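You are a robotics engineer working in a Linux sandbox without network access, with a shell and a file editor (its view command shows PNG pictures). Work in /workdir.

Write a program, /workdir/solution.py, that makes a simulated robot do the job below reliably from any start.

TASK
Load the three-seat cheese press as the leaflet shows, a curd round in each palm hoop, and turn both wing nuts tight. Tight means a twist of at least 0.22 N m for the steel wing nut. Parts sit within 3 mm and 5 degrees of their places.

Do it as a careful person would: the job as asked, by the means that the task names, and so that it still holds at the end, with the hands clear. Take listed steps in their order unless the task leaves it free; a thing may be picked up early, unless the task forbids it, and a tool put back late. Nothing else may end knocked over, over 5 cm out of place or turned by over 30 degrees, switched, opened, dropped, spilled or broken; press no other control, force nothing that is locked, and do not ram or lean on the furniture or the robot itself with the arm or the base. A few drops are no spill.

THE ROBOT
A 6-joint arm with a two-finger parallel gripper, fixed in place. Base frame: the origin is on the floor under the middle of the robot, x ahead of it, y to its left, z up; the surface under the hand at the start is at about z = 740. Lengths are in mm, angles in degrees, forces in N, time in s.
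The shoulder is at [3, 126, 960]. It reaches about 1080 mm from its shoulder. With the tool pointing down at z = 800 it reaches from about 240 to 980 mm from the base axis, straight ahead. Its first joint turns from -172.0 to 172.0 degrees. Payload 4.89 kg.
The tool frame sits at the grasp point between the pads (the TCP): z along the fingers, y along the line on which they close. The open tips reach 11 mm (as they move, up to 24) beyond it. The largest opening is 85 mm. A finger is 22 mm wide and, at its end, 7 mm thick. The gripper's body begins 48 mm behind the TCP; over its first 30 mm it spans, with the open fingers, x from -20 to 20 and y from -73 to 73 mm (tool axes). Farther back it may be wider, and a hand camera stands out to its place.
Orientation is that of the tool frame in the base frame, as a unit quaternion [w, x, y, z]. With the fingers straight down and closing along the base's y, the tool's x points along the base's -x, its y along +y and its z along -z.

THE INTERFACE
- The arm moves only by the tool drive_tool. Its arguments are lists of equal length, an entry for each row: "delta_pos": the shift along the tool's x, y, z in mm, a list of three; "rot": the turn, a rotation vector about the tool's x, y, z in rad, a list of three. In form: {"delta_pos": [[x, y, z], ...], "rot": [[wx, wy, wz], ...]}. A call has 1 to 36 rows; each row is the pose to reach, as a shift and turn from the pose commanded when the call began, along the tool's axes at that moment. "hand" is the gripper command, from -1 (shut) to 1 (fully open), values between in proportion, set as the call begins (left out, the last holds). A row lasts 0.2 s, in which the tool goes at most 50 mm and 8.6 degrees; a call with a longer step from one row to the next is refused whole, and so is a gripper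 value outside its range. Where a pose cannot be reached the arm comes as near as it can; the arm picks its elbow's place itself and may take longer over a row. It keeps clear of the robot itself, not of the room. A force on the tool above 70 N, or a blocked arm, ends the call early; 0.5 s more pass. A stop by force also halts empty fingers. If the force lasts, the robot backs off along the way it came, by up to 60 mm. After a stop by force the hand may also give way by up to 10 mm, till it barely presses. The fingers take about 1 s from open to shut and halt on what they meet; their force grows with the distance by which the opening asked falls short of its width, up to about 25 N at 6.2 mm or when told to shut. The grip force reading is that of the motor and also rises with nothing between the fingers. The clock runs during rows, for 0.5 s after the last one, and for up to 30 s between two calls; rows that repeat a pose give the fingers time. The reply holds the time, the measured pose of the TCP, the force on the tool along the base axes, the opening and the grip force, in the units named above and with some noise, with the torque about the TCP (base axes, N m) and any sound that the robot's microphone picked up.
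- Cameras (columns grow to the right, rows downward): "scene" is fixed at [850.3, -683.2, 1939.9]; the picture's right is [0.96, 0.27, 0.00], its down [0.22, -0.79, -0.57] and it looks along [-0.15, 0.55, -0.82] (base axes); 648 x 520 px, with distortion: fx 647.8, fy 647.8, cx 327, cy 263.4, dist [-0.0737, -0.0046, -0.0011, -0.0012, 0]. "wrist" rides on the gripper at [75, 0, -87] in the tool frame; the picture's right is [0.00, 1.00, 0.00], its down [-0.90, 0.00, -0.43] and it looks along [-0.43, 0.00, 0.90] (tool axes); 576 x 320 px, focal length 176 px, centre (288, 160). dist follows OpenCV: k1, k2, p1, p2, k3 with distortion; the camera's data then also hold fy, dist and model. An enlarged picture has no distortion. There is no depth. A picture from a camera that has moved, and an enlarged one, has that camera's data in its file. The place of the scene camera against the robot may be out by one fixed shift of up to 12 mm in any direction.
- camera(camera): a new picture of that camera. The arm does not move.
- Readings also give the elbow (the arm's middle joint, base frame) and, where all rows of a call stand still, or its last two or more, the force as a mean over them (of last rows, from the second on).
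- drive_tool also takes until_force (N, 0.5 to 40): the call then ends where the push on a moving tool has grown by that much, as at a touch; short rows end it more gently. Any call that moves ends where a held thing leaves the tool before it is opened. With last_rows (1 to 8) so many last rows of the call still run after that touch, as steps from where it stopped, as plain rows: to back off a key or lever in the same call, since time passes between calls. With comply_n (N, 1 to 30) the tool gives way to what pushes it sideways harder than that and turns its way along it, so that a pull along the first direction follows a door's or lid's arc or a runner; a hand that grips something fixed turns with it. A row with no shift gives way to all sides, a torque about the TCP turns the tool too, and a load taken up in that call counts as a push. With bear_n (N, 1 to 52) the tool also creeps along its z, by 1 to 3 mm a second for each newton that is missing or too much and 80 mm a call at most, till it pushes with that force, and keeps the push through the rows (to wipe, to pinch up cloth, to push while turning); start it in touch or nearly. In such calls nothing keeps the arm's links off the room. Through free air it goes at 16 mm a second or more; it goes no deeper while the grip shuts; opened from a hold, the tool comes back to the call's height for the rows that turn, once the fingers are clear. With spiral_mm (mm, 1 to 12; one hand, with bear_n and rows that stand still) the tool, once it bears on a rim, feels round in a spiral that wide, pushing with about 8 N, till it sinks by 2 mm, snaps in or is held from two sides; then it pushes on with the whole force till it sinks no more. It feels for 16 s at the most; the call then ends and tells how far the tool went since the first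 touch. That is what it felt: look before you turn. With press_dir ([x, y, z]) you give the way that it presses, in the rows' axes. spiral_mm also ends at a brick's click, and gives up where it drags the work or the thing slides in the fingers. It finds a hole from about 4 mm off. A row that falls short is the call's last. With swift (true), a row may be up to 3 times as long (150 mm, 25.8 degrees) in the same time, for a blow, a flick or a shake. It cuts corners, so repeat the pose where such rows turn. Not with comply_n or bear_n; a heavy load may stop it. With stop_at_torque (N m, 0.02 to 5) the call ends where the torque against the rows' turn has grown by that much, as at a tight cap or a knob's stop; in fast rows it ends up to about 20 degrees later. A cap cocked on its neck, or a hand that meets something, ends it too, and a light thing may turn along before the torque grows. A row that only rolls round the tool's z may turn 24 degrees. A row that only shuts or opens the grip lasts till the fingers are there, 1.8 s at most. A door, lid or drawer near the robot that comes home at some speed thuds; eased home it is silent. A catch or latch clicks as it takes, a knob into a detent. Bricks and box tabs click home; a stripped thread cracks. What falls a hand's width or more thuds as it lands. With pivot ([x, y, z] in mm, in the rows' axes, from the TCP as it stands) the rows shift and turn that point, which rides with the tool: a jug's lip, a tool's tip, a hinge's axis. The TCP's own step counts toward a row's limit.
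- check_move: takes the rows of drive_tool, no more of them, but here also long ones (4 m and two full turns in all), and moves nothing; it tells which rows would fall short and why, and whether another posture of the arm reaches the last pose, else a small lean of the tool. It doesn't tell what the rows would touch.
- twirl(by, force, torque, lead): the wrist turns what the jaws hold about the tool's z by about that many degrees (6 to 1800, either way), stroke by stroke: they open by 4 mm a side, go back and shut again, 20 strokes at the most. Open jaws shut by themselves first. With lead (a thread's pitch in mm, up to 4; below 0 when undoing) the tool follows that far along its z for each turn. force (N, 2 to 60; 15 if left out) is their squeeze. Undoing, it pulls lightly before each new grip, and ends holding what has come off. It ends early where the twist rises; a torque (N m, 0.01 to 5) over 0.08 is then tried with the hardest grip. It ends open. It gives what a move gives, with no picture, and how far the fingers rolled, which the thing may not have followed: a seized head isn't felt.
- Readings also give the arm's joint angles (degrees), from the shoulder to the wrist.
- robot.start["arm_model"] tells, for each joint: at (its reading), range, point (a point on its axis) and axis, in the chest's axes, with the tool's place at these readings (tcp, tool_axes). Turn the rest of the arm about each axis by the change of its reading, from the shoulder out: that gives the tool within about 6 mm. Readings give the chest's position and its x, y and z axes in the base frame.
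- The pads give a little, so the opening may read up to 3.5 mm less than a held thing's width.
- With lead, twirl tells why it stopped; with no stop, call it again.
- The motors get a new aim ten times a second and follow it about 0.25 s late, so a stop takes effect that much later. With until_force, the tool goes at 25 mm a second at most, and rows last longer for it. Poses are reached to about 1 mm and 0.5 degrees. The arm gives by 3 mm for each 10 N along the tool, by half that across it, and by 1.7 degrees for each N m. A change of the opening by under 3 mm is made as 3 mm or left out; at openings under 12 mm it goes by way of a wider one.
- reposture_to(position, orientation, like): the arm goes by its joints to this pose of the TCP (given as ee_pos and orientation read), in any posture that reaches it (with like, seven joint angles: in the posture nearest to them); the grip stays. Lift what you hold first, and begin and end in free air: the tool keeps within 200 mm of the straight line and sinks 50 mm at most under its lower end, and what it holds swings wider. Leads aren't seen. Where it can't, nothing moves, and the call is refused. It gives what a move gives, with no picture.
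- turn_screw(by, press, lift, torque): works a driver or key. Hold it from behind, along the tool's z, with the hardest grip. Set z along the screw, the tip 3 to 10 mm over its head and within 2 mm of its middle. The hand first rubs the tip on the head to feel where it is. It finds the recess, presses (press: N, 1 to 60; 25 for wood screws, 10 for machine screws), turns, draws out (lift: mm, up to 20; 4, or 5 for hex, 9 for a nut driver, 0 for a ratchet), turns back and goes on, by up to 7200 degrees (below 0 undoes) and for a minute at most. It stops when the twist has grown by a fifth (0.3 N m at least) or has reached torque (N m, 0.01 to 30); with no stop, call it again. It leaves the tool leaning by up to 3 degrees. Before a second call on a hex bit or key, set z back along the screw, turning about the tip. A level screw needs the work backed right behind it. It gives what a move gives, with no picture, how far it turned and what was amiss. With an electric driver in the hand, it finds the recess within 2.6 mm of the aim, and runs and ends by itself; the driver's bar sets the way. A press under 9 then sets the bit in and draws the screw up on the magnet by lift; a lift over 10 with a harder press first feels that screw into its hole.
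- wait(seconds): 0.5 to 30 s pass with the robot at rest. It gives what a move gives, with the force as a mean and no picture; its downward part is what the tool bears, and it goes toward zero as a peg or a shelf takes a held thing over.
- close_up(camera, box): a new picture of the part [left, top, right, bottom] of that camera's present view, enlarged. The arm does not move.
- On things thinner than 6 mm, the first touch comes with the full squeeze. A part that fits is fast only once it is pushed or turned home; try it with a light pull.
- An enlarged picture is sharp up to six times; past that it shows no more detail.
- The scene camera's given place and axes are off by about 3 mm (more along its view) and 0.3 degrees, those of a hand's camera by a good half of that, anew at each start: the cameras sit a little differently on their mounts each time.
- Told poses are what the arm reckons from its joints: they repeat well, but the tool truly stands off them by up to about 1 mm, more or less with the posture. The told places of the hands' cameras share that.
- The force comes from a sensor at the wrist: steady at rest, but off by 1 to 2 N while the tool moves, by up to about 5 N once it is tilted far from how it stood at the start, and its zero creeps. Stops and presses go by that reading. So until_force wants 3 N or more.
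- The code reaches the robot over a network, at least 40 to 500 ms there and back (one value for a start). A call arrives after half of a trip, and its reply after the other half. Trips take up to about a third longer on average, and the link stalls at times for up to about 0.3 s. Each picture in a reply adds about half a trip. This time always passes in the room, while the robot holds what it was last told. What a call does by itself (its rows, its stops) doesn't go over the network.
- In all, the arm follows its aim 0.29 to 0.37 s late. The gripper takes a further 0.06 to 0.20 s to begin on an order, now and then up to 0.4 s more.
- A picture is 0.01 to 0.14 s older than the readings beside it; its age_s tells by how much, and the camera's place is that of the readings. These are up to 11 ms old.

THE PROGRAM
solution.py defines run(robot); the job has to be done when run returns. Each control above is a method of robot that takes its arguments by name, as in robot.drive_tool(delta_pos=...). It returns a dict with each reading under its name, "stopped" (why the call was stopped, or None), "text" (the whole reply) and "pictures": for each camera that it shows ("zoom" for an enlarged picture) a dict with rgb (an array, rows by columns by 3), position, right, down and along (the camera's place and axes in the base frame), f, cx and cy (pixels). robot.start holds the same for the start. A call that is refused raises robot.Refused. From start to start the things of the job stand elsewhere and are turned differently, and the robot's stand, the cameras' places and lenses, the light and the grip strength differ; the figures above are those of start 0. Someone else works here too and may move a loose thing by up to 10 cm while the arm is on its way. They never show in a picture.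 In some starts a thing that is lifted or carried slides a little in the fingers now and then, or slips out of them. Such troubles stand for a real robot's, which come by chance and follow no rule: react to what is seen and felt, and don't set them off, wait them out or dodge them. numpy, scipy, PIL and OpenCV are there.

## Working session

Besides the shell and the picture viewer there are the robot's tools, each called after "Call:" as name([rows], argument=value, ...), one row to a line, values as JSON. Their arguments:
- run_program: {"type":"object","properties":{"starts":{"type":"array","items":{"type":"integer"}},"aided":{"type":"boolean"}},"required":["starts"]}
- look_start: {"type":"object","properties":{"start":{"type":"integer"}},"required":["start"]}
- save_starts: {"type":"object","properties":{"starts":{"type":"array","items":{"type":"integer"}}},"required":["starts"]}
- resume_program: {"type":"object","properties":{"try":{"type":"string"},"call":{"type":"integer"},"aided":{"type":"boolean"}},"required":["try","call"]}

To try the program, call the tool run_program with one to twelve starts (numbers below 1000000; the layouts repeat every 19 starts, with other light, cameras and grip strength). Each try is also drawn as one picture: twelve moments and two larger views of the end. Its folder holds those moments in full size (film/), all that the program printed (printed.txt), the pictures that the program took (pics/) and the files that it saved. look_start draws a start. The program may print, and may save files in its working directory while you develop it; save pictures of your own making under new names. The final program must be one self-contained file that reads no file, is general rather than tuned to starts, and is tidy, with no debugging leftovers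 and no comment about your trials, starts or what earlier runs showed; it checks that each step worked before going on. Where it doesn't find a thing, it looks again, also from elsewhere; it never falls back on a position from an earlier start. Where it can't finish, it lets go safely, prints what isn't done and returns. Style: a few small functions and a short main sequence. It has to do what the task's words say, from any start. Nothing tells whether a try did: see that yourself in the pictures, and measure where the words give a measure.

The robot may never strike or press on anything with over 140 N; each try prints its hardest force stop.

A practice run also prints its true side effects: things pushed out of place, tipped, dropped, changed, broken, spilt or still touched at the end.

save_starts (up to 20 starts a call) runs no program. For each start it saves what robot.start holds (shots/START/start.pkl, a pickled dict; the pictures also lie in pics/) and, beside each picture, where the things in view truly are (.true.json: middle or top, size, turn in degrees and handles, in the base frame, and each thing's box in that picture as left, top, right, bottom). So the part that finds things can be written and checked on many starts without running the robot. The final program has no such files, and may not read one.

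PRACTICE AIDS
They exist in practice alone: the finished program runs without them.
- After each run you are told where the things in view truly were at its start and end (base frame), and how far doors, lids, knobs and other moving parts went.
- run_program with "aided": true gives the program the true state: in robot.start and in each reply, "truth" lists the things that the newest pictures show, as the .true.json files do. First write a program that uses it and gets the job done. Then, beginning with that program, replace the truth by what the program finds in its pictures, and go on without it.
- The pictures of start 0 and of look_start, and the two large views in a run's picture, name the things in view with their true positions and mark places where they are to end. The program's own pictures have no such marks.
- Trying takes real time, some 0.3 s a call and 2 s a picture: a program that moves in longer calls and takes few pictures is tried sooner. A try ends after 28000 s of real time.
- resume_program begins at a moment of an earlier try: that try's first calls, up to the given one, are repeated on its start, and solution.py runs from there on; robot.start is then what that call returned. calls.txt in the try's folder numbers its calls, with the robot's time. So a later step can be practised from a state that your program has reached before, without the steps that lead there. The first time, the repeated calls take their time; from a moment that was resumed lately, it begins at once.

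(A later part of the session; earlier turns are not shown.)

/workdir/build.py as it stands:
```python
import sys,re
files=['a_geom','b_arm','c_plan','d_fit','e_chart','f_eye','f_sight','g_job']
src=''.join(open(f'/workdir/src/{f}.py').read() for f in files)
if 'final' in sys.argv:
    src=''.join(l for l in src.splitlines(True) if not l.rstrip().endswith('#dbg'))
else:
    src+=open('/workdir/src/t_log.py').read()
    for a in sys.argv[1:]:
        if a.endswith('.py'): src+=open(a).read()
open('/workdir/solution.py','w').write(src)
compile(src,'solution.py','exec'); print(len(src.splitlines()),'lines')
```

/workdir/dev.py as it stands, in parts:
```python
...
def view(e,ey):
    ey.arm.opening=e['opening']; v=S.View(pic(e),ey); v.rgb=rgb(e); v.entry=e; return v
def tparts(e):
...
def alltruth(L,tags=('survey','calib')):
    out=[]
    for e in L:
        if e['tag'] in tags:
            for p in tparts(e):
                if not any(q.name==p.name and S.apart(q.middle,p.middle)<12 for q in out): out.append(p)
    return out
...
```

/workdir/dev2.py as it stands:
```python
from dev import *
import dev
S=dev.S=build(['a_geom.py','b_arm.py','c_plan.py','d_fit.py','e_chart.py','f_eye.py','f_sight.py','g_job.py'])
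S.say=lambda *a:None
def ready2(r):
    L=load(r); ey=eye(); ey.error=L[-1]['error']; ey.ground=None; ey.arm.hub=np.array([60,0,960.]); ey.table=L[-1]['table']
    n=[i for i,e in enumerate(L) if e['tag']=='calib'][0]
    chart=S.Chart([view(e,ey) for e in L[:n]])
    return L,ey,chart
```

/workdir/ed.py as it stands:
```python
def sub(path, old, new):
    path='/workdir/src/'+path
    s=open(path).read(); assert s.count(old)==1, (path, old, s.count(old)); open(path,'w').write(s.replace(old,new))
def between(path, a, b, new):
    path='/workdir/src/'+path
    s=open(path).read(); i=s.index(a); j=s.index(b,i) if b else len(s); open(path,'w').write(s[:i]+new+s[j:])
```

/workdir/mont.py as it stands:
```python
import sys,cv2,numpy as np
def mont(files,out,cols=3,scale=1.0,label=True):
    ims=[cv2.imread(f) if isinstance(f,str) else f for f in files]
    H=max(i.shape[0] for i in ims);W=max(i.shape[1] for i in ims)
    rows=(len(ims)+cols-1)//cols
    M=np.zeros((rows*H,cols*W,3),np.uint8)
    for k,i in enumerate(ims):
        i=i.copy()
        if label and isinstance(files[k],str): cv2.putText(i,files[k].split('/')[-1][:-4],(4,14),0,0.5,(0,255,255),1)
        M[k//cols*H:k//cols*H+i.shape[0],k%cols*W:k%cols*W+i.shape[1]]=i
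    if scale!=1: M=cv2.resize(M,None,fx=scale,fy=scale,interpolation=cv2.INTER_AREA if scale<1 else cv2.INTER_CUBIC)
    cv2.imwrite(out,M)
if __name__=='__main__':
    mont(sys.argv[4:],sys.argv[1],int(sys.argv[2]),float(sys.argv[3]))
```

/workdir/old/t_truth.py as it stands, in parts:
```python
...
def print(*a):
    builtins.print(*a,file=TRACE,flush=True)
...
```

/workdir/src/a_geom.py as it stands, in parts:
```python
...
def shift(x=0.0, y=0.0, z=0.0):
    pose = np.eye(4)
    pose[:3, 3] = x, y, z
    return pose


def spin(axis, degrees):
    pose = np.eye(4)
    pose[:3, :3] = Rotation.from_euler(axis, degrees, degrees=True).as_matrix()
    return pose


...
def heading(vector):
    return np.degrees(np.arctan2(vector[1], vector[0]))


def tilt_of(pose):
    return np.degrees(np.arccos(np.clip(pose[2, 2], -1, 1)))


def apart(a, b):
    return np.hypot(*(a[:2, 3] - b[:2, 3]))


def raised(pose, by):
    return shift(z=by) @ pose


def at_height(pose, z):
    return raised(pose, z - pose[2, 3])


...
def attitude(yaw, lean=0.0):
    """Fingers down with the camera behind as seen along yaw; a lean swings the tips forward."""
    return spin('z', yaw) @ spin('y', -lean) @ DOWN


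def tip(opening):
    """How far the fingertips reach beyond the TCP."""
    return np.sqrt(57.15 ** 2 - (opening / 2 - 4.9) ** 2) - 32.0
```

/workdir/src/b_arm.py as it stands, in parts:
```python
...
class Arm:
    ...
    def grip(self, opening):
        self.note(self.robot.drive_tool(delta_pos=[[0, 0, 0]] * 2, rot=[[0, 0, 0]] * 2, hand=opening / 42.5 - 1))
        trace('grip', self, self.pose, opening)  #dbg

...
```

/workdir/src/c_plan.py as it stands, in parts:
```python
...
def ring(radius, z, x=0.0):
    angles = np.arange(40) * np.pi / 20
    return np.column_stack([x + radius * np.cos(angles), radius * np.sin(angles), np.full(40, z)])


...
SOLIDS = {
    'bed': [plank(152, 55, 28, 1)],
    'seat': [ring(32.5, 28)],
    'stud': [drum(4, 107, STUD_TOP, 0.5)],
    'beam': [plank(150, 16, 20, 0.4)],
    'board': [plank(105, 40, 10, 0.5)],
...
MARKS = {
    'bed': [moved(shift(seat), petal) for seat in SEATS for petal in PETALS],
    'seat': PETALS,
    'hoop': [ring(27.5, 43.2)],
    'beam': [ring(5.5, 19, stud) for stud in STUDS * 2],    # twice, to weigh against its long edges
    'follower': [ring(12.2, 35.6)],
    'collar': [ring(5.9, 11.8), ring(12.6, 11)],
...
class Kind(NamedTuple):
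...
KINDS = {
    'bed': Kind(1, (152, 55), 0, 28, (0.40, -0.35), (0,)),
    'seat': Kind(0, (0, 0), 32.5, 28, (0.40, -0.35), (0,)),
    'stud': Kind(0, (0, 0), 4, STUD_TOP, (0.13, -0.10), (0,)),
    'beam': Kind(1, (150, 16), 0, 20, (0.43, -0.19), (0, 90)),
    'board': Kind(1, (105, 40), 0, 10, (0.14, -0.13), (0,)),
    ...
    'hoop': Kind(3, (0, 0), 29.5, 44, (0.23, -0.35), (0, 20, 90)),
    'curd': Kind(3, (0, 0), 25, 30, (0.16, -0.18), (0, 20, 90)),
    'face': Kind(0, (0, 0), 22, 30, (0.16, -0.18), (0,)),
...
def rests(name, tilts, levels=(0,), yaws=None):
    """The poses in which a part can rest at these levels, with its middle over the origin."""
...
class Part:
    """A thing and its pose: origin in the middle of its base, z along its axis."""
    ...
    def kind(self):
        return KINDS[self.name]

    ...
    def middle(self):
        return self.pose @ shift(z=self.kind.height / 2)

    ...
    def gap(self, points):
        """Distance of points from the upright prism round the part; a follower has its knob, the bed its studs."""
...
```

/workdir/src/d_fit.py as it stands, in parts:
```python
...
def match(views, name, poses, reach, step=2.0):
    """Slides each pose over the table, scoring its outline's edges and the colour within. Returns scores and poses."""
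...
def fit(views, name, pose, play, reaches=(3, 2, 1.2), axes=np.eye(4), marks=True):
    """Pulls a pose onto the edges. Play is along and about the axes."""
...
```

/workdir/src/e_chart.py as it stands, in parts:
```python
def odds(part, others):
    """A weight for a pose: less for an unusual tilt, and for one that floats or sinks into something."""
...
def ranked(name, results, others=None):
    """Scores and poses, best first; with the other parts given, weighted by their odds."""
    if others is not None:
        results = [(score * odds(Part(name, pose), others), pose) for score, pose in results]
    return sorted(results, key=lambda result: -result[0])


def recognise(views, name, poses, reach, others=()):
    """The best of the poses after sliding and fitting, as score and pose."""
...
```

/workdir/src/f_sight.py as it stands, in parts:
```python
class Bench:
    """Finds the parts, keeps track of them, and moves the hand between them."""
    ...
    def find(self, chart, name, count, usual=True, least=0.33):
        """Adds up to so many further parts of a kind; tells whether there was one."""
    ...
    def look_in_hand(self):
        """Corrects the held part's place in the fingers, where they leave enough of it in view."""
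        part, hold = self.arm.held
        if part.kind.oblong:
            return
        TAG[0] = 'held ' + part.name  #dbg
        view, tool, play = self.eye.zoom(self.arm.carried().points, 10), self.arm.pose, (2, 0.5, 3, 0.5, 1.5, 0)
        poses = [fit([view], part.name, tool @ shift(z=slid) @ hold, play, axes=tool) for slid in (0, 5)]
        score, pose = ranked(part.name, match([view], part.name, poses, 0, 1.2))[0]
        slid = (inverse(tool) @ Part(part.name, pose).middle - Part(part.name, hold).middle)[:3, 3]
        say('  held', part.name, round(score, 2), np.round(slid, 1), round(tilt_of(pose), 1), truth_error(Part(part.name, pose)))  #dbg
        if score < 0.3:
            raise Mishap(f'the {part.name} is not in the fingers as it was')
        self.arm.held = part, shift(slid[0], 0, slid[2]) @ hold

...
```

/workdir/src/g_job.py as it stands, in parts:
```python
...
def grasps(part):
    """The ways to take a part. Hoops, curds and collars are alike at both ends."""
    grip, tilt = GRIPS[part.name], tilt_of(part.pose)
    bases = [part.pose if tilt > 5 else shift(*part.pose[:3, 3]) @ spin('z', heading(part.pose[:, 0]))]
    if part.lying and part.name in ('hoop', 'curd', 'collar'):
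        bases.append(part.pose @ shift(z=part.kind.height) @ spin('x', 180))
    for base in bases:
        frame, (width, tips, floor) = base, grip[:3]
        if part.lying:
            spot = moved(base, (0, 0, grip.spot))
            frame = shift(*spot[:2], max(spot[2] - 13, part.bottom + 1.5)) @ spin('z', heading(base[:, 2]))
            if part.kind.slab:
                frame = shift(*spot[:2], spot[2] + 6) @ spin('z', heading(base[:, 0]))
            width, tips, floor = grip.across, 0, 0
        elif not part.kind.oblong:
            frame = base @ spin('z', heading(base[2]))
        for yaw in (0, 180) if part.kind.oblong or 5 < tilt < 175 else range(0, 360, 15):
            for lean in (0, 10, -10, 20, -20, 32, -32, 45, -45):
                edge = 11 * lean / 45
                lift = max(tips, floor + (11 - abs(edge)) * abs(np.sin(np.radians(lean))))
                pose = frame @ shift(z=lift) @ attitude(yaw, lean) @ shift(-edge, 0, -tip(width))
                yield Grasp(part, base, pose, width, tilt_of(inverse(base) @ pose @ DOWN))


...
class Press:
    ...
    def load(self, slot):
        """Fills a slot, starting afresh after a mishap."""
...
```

```bash
cd /workdir; cat > t44.py <<'E'
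# curd look regression: face mark and tilts
from dev2 import *
import sys
np.set_printoptions(suppress=True,precision=1,linewidth=190)
runs=[r for r in sorted(glob.glob('runs/029_*')+glob.glob('runs/03[02357]_*')) if glob.glob(r+'/log.pkl')][int(sys.argv[1])::2]
rng=np.random.default_rng(0); sc_all=[]
for r in runs:
    L=load(r)
    if not any(e['tag']=='far curd' and e['truth'] for e in L) or not any(e['tag']=='calib' for e in L): continue
    L,ey,chart=ready2(r); P=alltruth(L)
    for i,e in enumerate(L):
        if e['tag']!='far curd' or not e['truth']: continue
        T=[p for p in tparts(e) if p.name=='curd']
        if not T: continue
        t=min(T,key=lambda p:S.apart(p.middle,e['pose']))
        if S.apart(t.middle,e['pose'])>45 or t.middle[2,3]>790: continue
        slabs=[p for p in tparts(e) if p.kind.slab]; slabs+=[p for p in P if p.name=='board' and not any(s.name=='board' for s in slabs)]
        near=min([s.gap(S.at_height(t.middle,740)[:3,3]) for s in slabs]+[99])
        if near>35 and t.tilt%180==0 and rng.random()<0.7: continue
        v=view(e,ey); levels=[0]+[o.top-740 for o in slabs if o.gap(S.at_height(t.middle,740)[:3,3])<24]
        off=rng.uniform(-8,8,2); out=[]; bad=0; row=[]
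        for mark,tilts in ((0,(0,20,90)),(1,(0,20,90)),(0,(0,20,35,90)),(1,(0,20,35,90))):
            S.MARKS['curd']=[S.ring(21.9,30)]*mark
            poses=[S.shift(*(t.middle[:2,3]+off))@q for q in S.rests('curd',tilts,levels)]
            sc,pose=S.recognise([v],'curd',poses,24,slabs); d=S.Part('curd',pose).middle[:3,3]-t.middle[:3,3]; tl=S.tilt_of(pose)
            out.append(f"{sc:.2f} {d} {tl:.0f}>{S.heading(pose[:,2]):.0f}"); row.append(sc)
            bad|=int(np.abs(d).max()>2.5 or min(abs(tl-t.tilt),abs(180-tl-t.tilt))>5)
        sc_all.append(row)
        if bad or t.tilt%90>3: print(r[5:],i,t.tilt,*out,sep=' | ',flush=True)
print(len(sc_all),np.round(100*np.percentile(sc_all,[0,10,50],axis=0)))
E
(python t44.py 0 > tmp/a0.txt & python t44.py 1 > tmp/a1.txt; wait); cat tmp/a0.txt tmp/a1.txt
```

```text
029_start10 | 27 | 21 | 0.80 [ 0.3  0.3 -0.8] 21>-136 | 0.67 [ 0.2  0.1 -0.6] 20>-135 | 0.80 [ 0.3  0.3 -0.8] 21>-136 | 0.67 [ 0.2  0.1 -0.6] 20>-135
030_start20 | 43 | 18 | 0.81 [-0.4 -0.6  1.4] 17>137 | 0.62 [-0.4 -0.4  1.2] 18>134 | 0.81 [-0.4 -0.6  1.4] 17>137 | 0.62 [-0.4 -0.4  1.2] 18>134
032_start28 | 36 | 20 | 0.81 [ 0.1 -0.7 -0.6] 20>138 | 0.59 [ 0.6 -0.3 -1. ] 20>149 | 0.82 [ 0.7  0.3 -1.2] 19>162 | 0.59 [ 0.6 -0.3 -1. ] 20>149
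033_start42 | 40 | 19 | 0.81 [-0.7  0.2  0.2] 18>40 | 0.71 [-0.7  0.2  0.5] 19>40 | 0.81 [-0.7  0.2  0.2] 18>40 | 0.71 [-0.7  0.2  0.5] 19>40
033_start66 | 40 | 20 | 0.79 [ 0.7  0.3 -1. ] 21>146 | 0.58 [ 0.6  0.6 -1. ] 19>150 | 0.79 [ 0.7  0.3 -1. ] 21>146 | 0.58 [ 0.6  0.6 -1. ] 19>150
037_start200 | 39 | 21 | 0.82 [-0.1  0.6 -1.2] 19>-131 | 0.68 [ 0.2  0.5 -0.7] 21>-136 | 0.82 [ 0.2  0.7 -1.1] 21>-134 | 0.68 [ 0.2  0.5 -0.7] 21>-136
037_start202 | 35 | 29 | 0.78 [-0.5  0.3  1.4] 28>-136 | 0.44 [ 0.3  0.7 -2.1] 20>89 | 0.78 [-0.5  0.3  1.4] 29>-136 | 0.44 [ 0.3  0.7 -2.1] 20>89
037_start202 | 36 | 29 | 0.64 [-0.5 -0.2 -1.6] 1>167 | 0.47 [ 0.5  0.8 -2.6] 20>45 | 0.83 [-0.   0.4  0.4] 29>-137 | 0.62 [0.  0.5 0.1] 29>-136
037_start204 | 35 | 37 | 0.59 [ 0.8 -0.1  1. ] 16>-175 | 0.43 [0.5 0.6 3.3] 25>-178 | 0.81 [ 0.8 -0.   1.1] 36>41 | 0.62 [ 0.8 -0.1  0.8] 37>41
037_start204 | 36 | 37 | 0.58 [ 0.3 -0.6 -1.9] 25>-88 | 0.45 [ 2.2  0.  -2.4] 80>-150 | 0.85 [ 0.3 -0.7  1. ] 34>42 | 0.73 [-0.  -0.8  2. ] 37>41
54 [[53. 43. 53. 44.]
 [77. 60. 80. 64.]
 [97. 79. 97. 79.]]
029_start4 | 32 | 19 | 0.79 [-0.2  0.1  1.1] 17>40 | 0.66 [-0.2  0.   1.5] 19>40 | 0.79 [-0.2  0.1  1.1] 17>40 | 0.66 [-0.2  0.   1.5] 19>40
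029_start9 | 36 | 20 | 0.80 [ 0.7 -0.2 -1.6] 21>147 | 0.62 [ 0.7  0.  -1.5] 20>151 | 0.80 [ 0.7 -0.2 -1.6] 21>147 | 0.62 [ 0.7  0.  -1.5] 20>151
030_start23 | 35 | 19 | 0.81 [-1.5  0.9  0.7] 17>40 | 0.70 [-1.5  1.   1. ] 19>40 | 0.81 [-1.5  0.9  0.7] 17>40 | 0.70 [-1.5  1.   1. ] 19>40
032_start29 | 28 | 21 | 0.78 [-1.1 -0.1 -1. ] 21>-132 | 0.65 [-0.9 -0.6 -0.5] 20>-140 | 0.78 [-1.1 -0.1 -1. ] 21>-132 | 0.65 [-1.  -0.3 -0.5] 21>-135
033_start39 | 36 | 18 | 0.83 [ 0.1  1.1 -0.4] 16>158 | 0.57 [-0.1  0.  -0.5] 18>135 | 0.83 [ 0.1  1.1 -0.4] 16>158 | 0.57 [-0.1  0.  -0.5] 18>135
033_start64 | 29 | 0 | 0.57 [-1.2  0.3  0.4] 7>-0 | 0.77 [-0.4  0.3  0. ] 0>0 | 0.57 [-1.2  0.3  0.4] 7>-0 | 0.77 [-0.4  0.3  0. ] 0>0
035_start105 | 36 | 21 | 0.74 [-0.1 -0.6 -1.1] 21>-138 | 0.63 [-0.5 -0.7 -0.6] 20>-135 | 0.74 [-0.1 -0.6 -1.1] 21>-138 | 0.63 [-0.5 -0.7 -0.6] 20>-135
037_start203 | 42 | 0 | 0.49 [1.9 0.7 6.4] 20>129 | 0.73 [ 0.6 -0.2  0. ] 0>0 | 0.52 [-1.8  1.8  9.6] 35>145 | 0.73 [ 0.6 -0.2  0. ] 0>0
55 [[49. 57. 52. 57.]
 [78. 70. 78. 70.]
 [97. 79. 97. 79.]]
```

```bash
cd /workdir; cat > t45.py <<'E'
from dev2 import *
from mont import mont
np.set_printoptions(suppress=True,precision=1,linewidth=190)
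ims=[]
for r,i in (('runs/033_start64',29),('runs/037_start203',42)):
    L,ey,chart=ready2(r); P=alltruth(L); e=L[i]
    t=min([p for p in tparts(e) if p.name=='curd'],key=lambda p:S.apart(p.middle,e['pose']))
    slabs=[p for p in tparts(e) if p.kind.slab]; slabs+=[p for p in P if p.name=='board' and not any(s.name=='board' for s in slabs)]
    print(r,t.middle[:3,3],[(s.name,round(float(s.gap(S.at_height(t.middle,740)[:3,3])),1)) for s in slabs])
    v=view(e,ey); levels=[0]+[o.top-740 for o in slabs if o.gap(S.at_height(t.middle,740)[:3,3])<24]
    for lev in (0,10):
        poses=[S.shift(*(t.middle[:2,3]))@q for q in S.rests('curd',(0,),(lev,))]
        sc,pose=S.match([v],'curd',poses,24)[0]; pose=S.fit([v],'curd',pose,(5,5,0,0,0,0))
        print('  lev',lev,round(sc,2),S.match([v],'curd',[pose],0,1.2)[0][0].round(2),S.odds(S.Part('curd',pose),slabs),pose[:3,3])
    ims.append(rgb(e)[:,:,::-1].copy())
mont(ims,'tmp/m.png',2,1.2)
E
python t45.py; grep -A1 'pic 42 ' runs/037_start203/trace.txt;  grep -A1 'pic 29 ' runs/033_start64/trace.txt
```

```text
runs/033_start64 [493. -30. 765.] [('bed', 146.3), ('beam', 227.7), ('board', -10.0)]
  lev 0 0.67 0.6 0.6 [494.9 -30.  740. ]
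  lev 10 0.68 0.74 1.0 [492.6 -29.7 750. ]
runs/037_start203 [523.  23. 765.] [('bed', 186.0), ('beam', 74.3), ('board', -10.0)]
  lev 0 0.58 0.53 0.6 [526.7  23.5 740. ]
  lev 10 0.57 0.52 1.0 [521.9  22.6 750. ]
    pic 42 far curd
  look curd 0.7 [523.6  22.8 750. ] tilt 0 moved 2.2 ERR [ 0.6 -0.2  0. ] ttilt 0 dyaw 
    pic 29 far curd
  look curd 0.74 [492.6 -29.7 750. ] tilt 0 moved 1.6 ERR [-0.4  0.3 -0. ] ttilt 0 dyaw 
```

View /workdir/tmp/m.png

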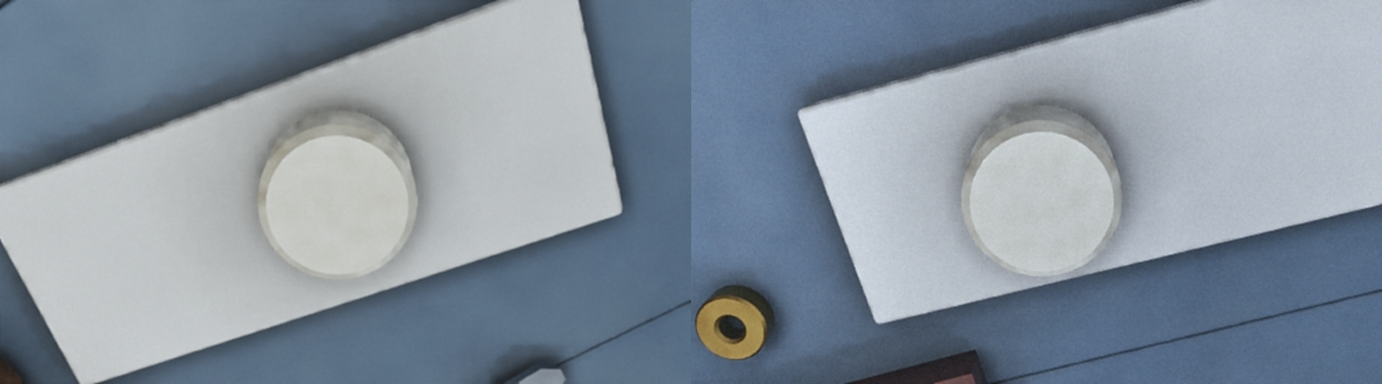

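```bash
cd /workdir; cp -r src old/src_v10; python - <<'E'
from ed import *
sub('c_plan.py',"""    'follower': [ring(12.2, 35.6)],""","""    'curd': SOLIDS['face'],
    'follower': [ring(12.2, 35.6)],""")
sub('c_plan.py',"""'curd': Kind(3, (0, 0), 25, 30, (0.16, -0.18), (0, 20, 90)),""","""'curd': Kind(3, (0, 0), 25, 30, (0.16, -0.18), (0, 20, 35, 90)),""")
E
cat t38.py; cat > t46.py <<'E'
# in-hand curd scores with and without the face mark
from dev2 import *
import sys
np.set_printoptions(suppress=True,precision=2,linewidth=190)
runs=[r for r in sorted(glob.glob('runs/029_*')+glob.glob('runs/03[02357]_*')) if glob.glob(r+'/log.pkl')][int(sys.argv[1])::2]
rows=[]
for r in runs:
    L=load(r)
    if not any(e['tag']=='held curd' and e['truth'] for e in L) or not any(e['tag']=='calib' for e in L): continue
    L,ey,chart=ready2(r)
    for i,e in enumerate(L):
        if e['tag']!='held curd' or not e['truth']: continue
        T=[p for p in tparts(e) if p.name=='curd']
        if not T: continue
        t=min(T,key=lambda p:S.apart(p.middle,e['pose'])); v=view(e,ey); tool=e['pose']
        if S.apart(t.middle,tool)>20: continue
        row=[]
        for m in (0,1):
            S.MARKS['curd']=[S.ring(21.9,30)]*m
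            p0=S.shift(*(t.middle[:3,3]-(0,0,15)))
            poses=[S.fit([v],'curd',S.raised(p0,d),(2,0.5,3,0.5,1.5,0),axes=tool) for d in (1,-4)]
            sc,pose=S.ranked('curd',S.match([v],'curd',poses,0,1.2))[0]; row+=[sc,np.linalg.norm((pose-p0)[:3,3])]
        rows.append(row)
        if t.tilt%180>5 or row[2]<0.7: print(r[5:],i,t.tilt,np.array(row))
print(len(rows),np.percentile(rows,[5,10,50,95],axis=0))
E
(python t46.py 0 > tmp/a0.txt & python t46.py 1 > tmp/a1.txt; wait); cat tmp/a0.txt tmp/a1.txt
```

```text
# survey regression against truth
from dev2 import *
import sys
runs=[r for r in sorted(glob.glob('runs/02[59]_*')+glob.glob('runs/03[0235]_*')) if glob.glob(r+'/log.pkl') and any(e['tag']=='calib' for e in load(r))][int(sys.argv[1])::2]
for r in runs:
    L,ey,chart=ready2(r); P=alltruth(L)
    b=S.Bench.__new__(S.Bench); b.parts=[]; b.doubts=[]
    for name,kind in S.KINDS.items():
        if kind.count: b.find(chart,name,kind.count)
    bad=[(t.name,np.round(t.middle[:2,3]).tolist()) for t in P if not any(p.name==t.name and S.apart(p.middle,t.middle)<9 for p in b.parts)]
    print(r[5:],len(P),len(b.parts),bad or 'ok',flush=True)
035_start102 32 11 [0.82 1.57 0.66 1.57]
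037_start202 38 28 [0.64 0.44 0.53 1.6 ]
037_start204 38 55 [0.57 1.32 0.41 0.77]
82 [[0.9  0.38 0.79 0.43]
 [0.92 0.45 0.81 0.5 ]
 [0.95 0.92 0.89 0.92]
 [0.98 1.56 0.94 1.57]]
029_start9 38 10 [0.89 1.18 0.71 0.86]
033_start39 38 9 [0.91 1.16 0.69 0.66]
037_start201 47 179 [0.94 0.46 0.93 0.4 ]
037_start205 52 179 [0.96 1.08 0.86 0.89]
89 [[0.92 0.38 0.82 0.4 ]
 [0.93 0.48 0.83 0.5 ]
 [0.96 0.94 0.89 0.89]
 [0.98 1.49 0.93 1.52]]
```

```bash
cd /workdir; python - <<'E'
from ed import *
sub('f_sight.py',"        if score < 0.3:\n","        if score < (0.6 if part.name == 'curd' else 0.3):\n")
sub('g_job.py',"""                edge = 11 * lean / 45
                lift = max(tips, floor + (11 - abs(edge)) * abs(np.sin(np.radians(lean))))
                pose = frame @ shift(z=lift) @ attitude(yaw, lean) @ shift(-edge, 0, -tip(width))
""","""                edge = 11 * lean / 45
                lift = max(tips, floor + (11 - abs(edge)) * abs(np.sin(np.radians(lean))))
                pose = (frame @ spin('z', yaw) @ shift(-wing * np.sign(lean), 0, lift) @ attitude(0, lean)
                        @ shift(-edge, 0, -tip(width)))
""")
sub('g_job.py',"""    for base in bases:
        frame, (width, tips, floor) = base, grip[:3]
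""","""    wing = 12 * (part.name == 'nut' and not part.lying)    # leaning fingers would pass between a nut's wings
    for base in bases:
        frame, (width, tips, floor) = base, grip[:3]
""")
E
cat > t38.py <<'E'
# survey regression against truth
from dev2 import *
import sys
runs=[r for r in sorted(glob.glob('runs/02[59]_*')+glob.glob('runs/03[02357]_*')) if glob.glob(r+'/log.pkl') and any(e['tag']=='calib' for e in load(r))][int(sys.argv[1])::2]
F=[]; S.say=lambda *a:F.append(a); low={}
for r in runs:
    L,ey,chart=ready2(r); P=alltruth(L); F.clear()
    b=S.Bench.__new__(S.Bench); b.parts=[]; b.doubts=[]
    for name,kind in S.KINDS.items():
        if kind.count: b.find(chart,name,kind.count)
    bad=[(t.name,np.round(t.middle[:2,3]).tolist()) for t in P if not any(p.name==t.name and S.apart(p.middle,t.middle)<9 for p in b.parts)]
    for f in F: low.setdefault(f[1],[]).append(float(f[2]))
    if bad: print(r[5:],len(P),len(b.parts),bad,flush=True)
print(len(runs),{k:sorted(v)[:4] for k,v in low.items()})
E
(timeout 560 python t38.py 0 > tmp/a0.txt & timeout 560 python t38.py 1 > tmp/a1.txt; wait); cat tmp/a0.txt tmp/a1.txt
```

```text
030_start21 30 16 [('hoop', [627.0, 149.0]), ('curd', [513.0, 261.0]), ('follower', [627.0, 150.0]), ('hoop', [512.0, 260.0]), ('curd', [569.0, 204.0]), ('follower', [570.0, 205.0]), ('hoop', [570.0, 204.0]), ('curd', [628.0, 150.0]), ('follower', [512.0, 260.0]), ('beam', [571.0, 204.0]), ('collar', [663.0, 115.0]), ('collar', [477.0, 295.0]), ('nut', [664.0, 115.0]), ('nut', [551.0, 332.0])]
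32 {'bed': [0.79, 0.79, 0.8, 0.8], 'beam': [0.79, 0.8, 0.8, 0.8], 'board': [0.76, 0.77, 0.79, 0.79], 'follower': [0.74, 0.75, 0.75, 0.76], 'hoop': [0.68, 0.69, 0.7, 0.7], 'curd': [0.51, 0.51, 0.51, 0.52], 'collar': [0.74, 0.75, 0.75, 0.75], 'nut': [0.45, 0.45, 0.47, 0.49]}
029_start18 28 16 [('hoop', [175.0, 411.0]), ('curd', [326.0, 463.0]), ('follower', [174.0, 411.0]), ('hoop', [325.0, 462.0]), ('curd', [175.0, 409.0]), ('follower', [250.0, 437.0]), ('hoop', [250.0, 437.0]), ('curd', [248.0, 438.0]), ('follower', [326.0, 462.0]), ('beam', [250.0, 437.0]), ('collar', [-232.0, 563.0]), ('collar', [128.0, 395.0])]
037_start204 20 16 [('hoop', [703.0, 91.0]), ('curd', [703.0, 91.0]), ('hoop', [648.0, 147.0]), ('hoop', [591.0, 204.0])]
31 {'bed': [0.79, 0.8, 0.81, 0.82], 'beam': [0.58, 0.8, 0.8, 0.8], 'board': [0.78, 0.78, 0.79, 0.81], 'follower': [0.7, 0.7, 0.71, 0.74], 'hoop': [0.68, 0.68, 0.69, 0.69], 'curd': [0.47, 0.52, 0.54, 0.55], 'collar': [0.62, 0.74, 0.75, 0.75], 'nut': [0.45, 0.48, 0.49, 0.53]}
```

```bash
cd /workdir; python build.py storm.py
```

```text
1610 lines
```

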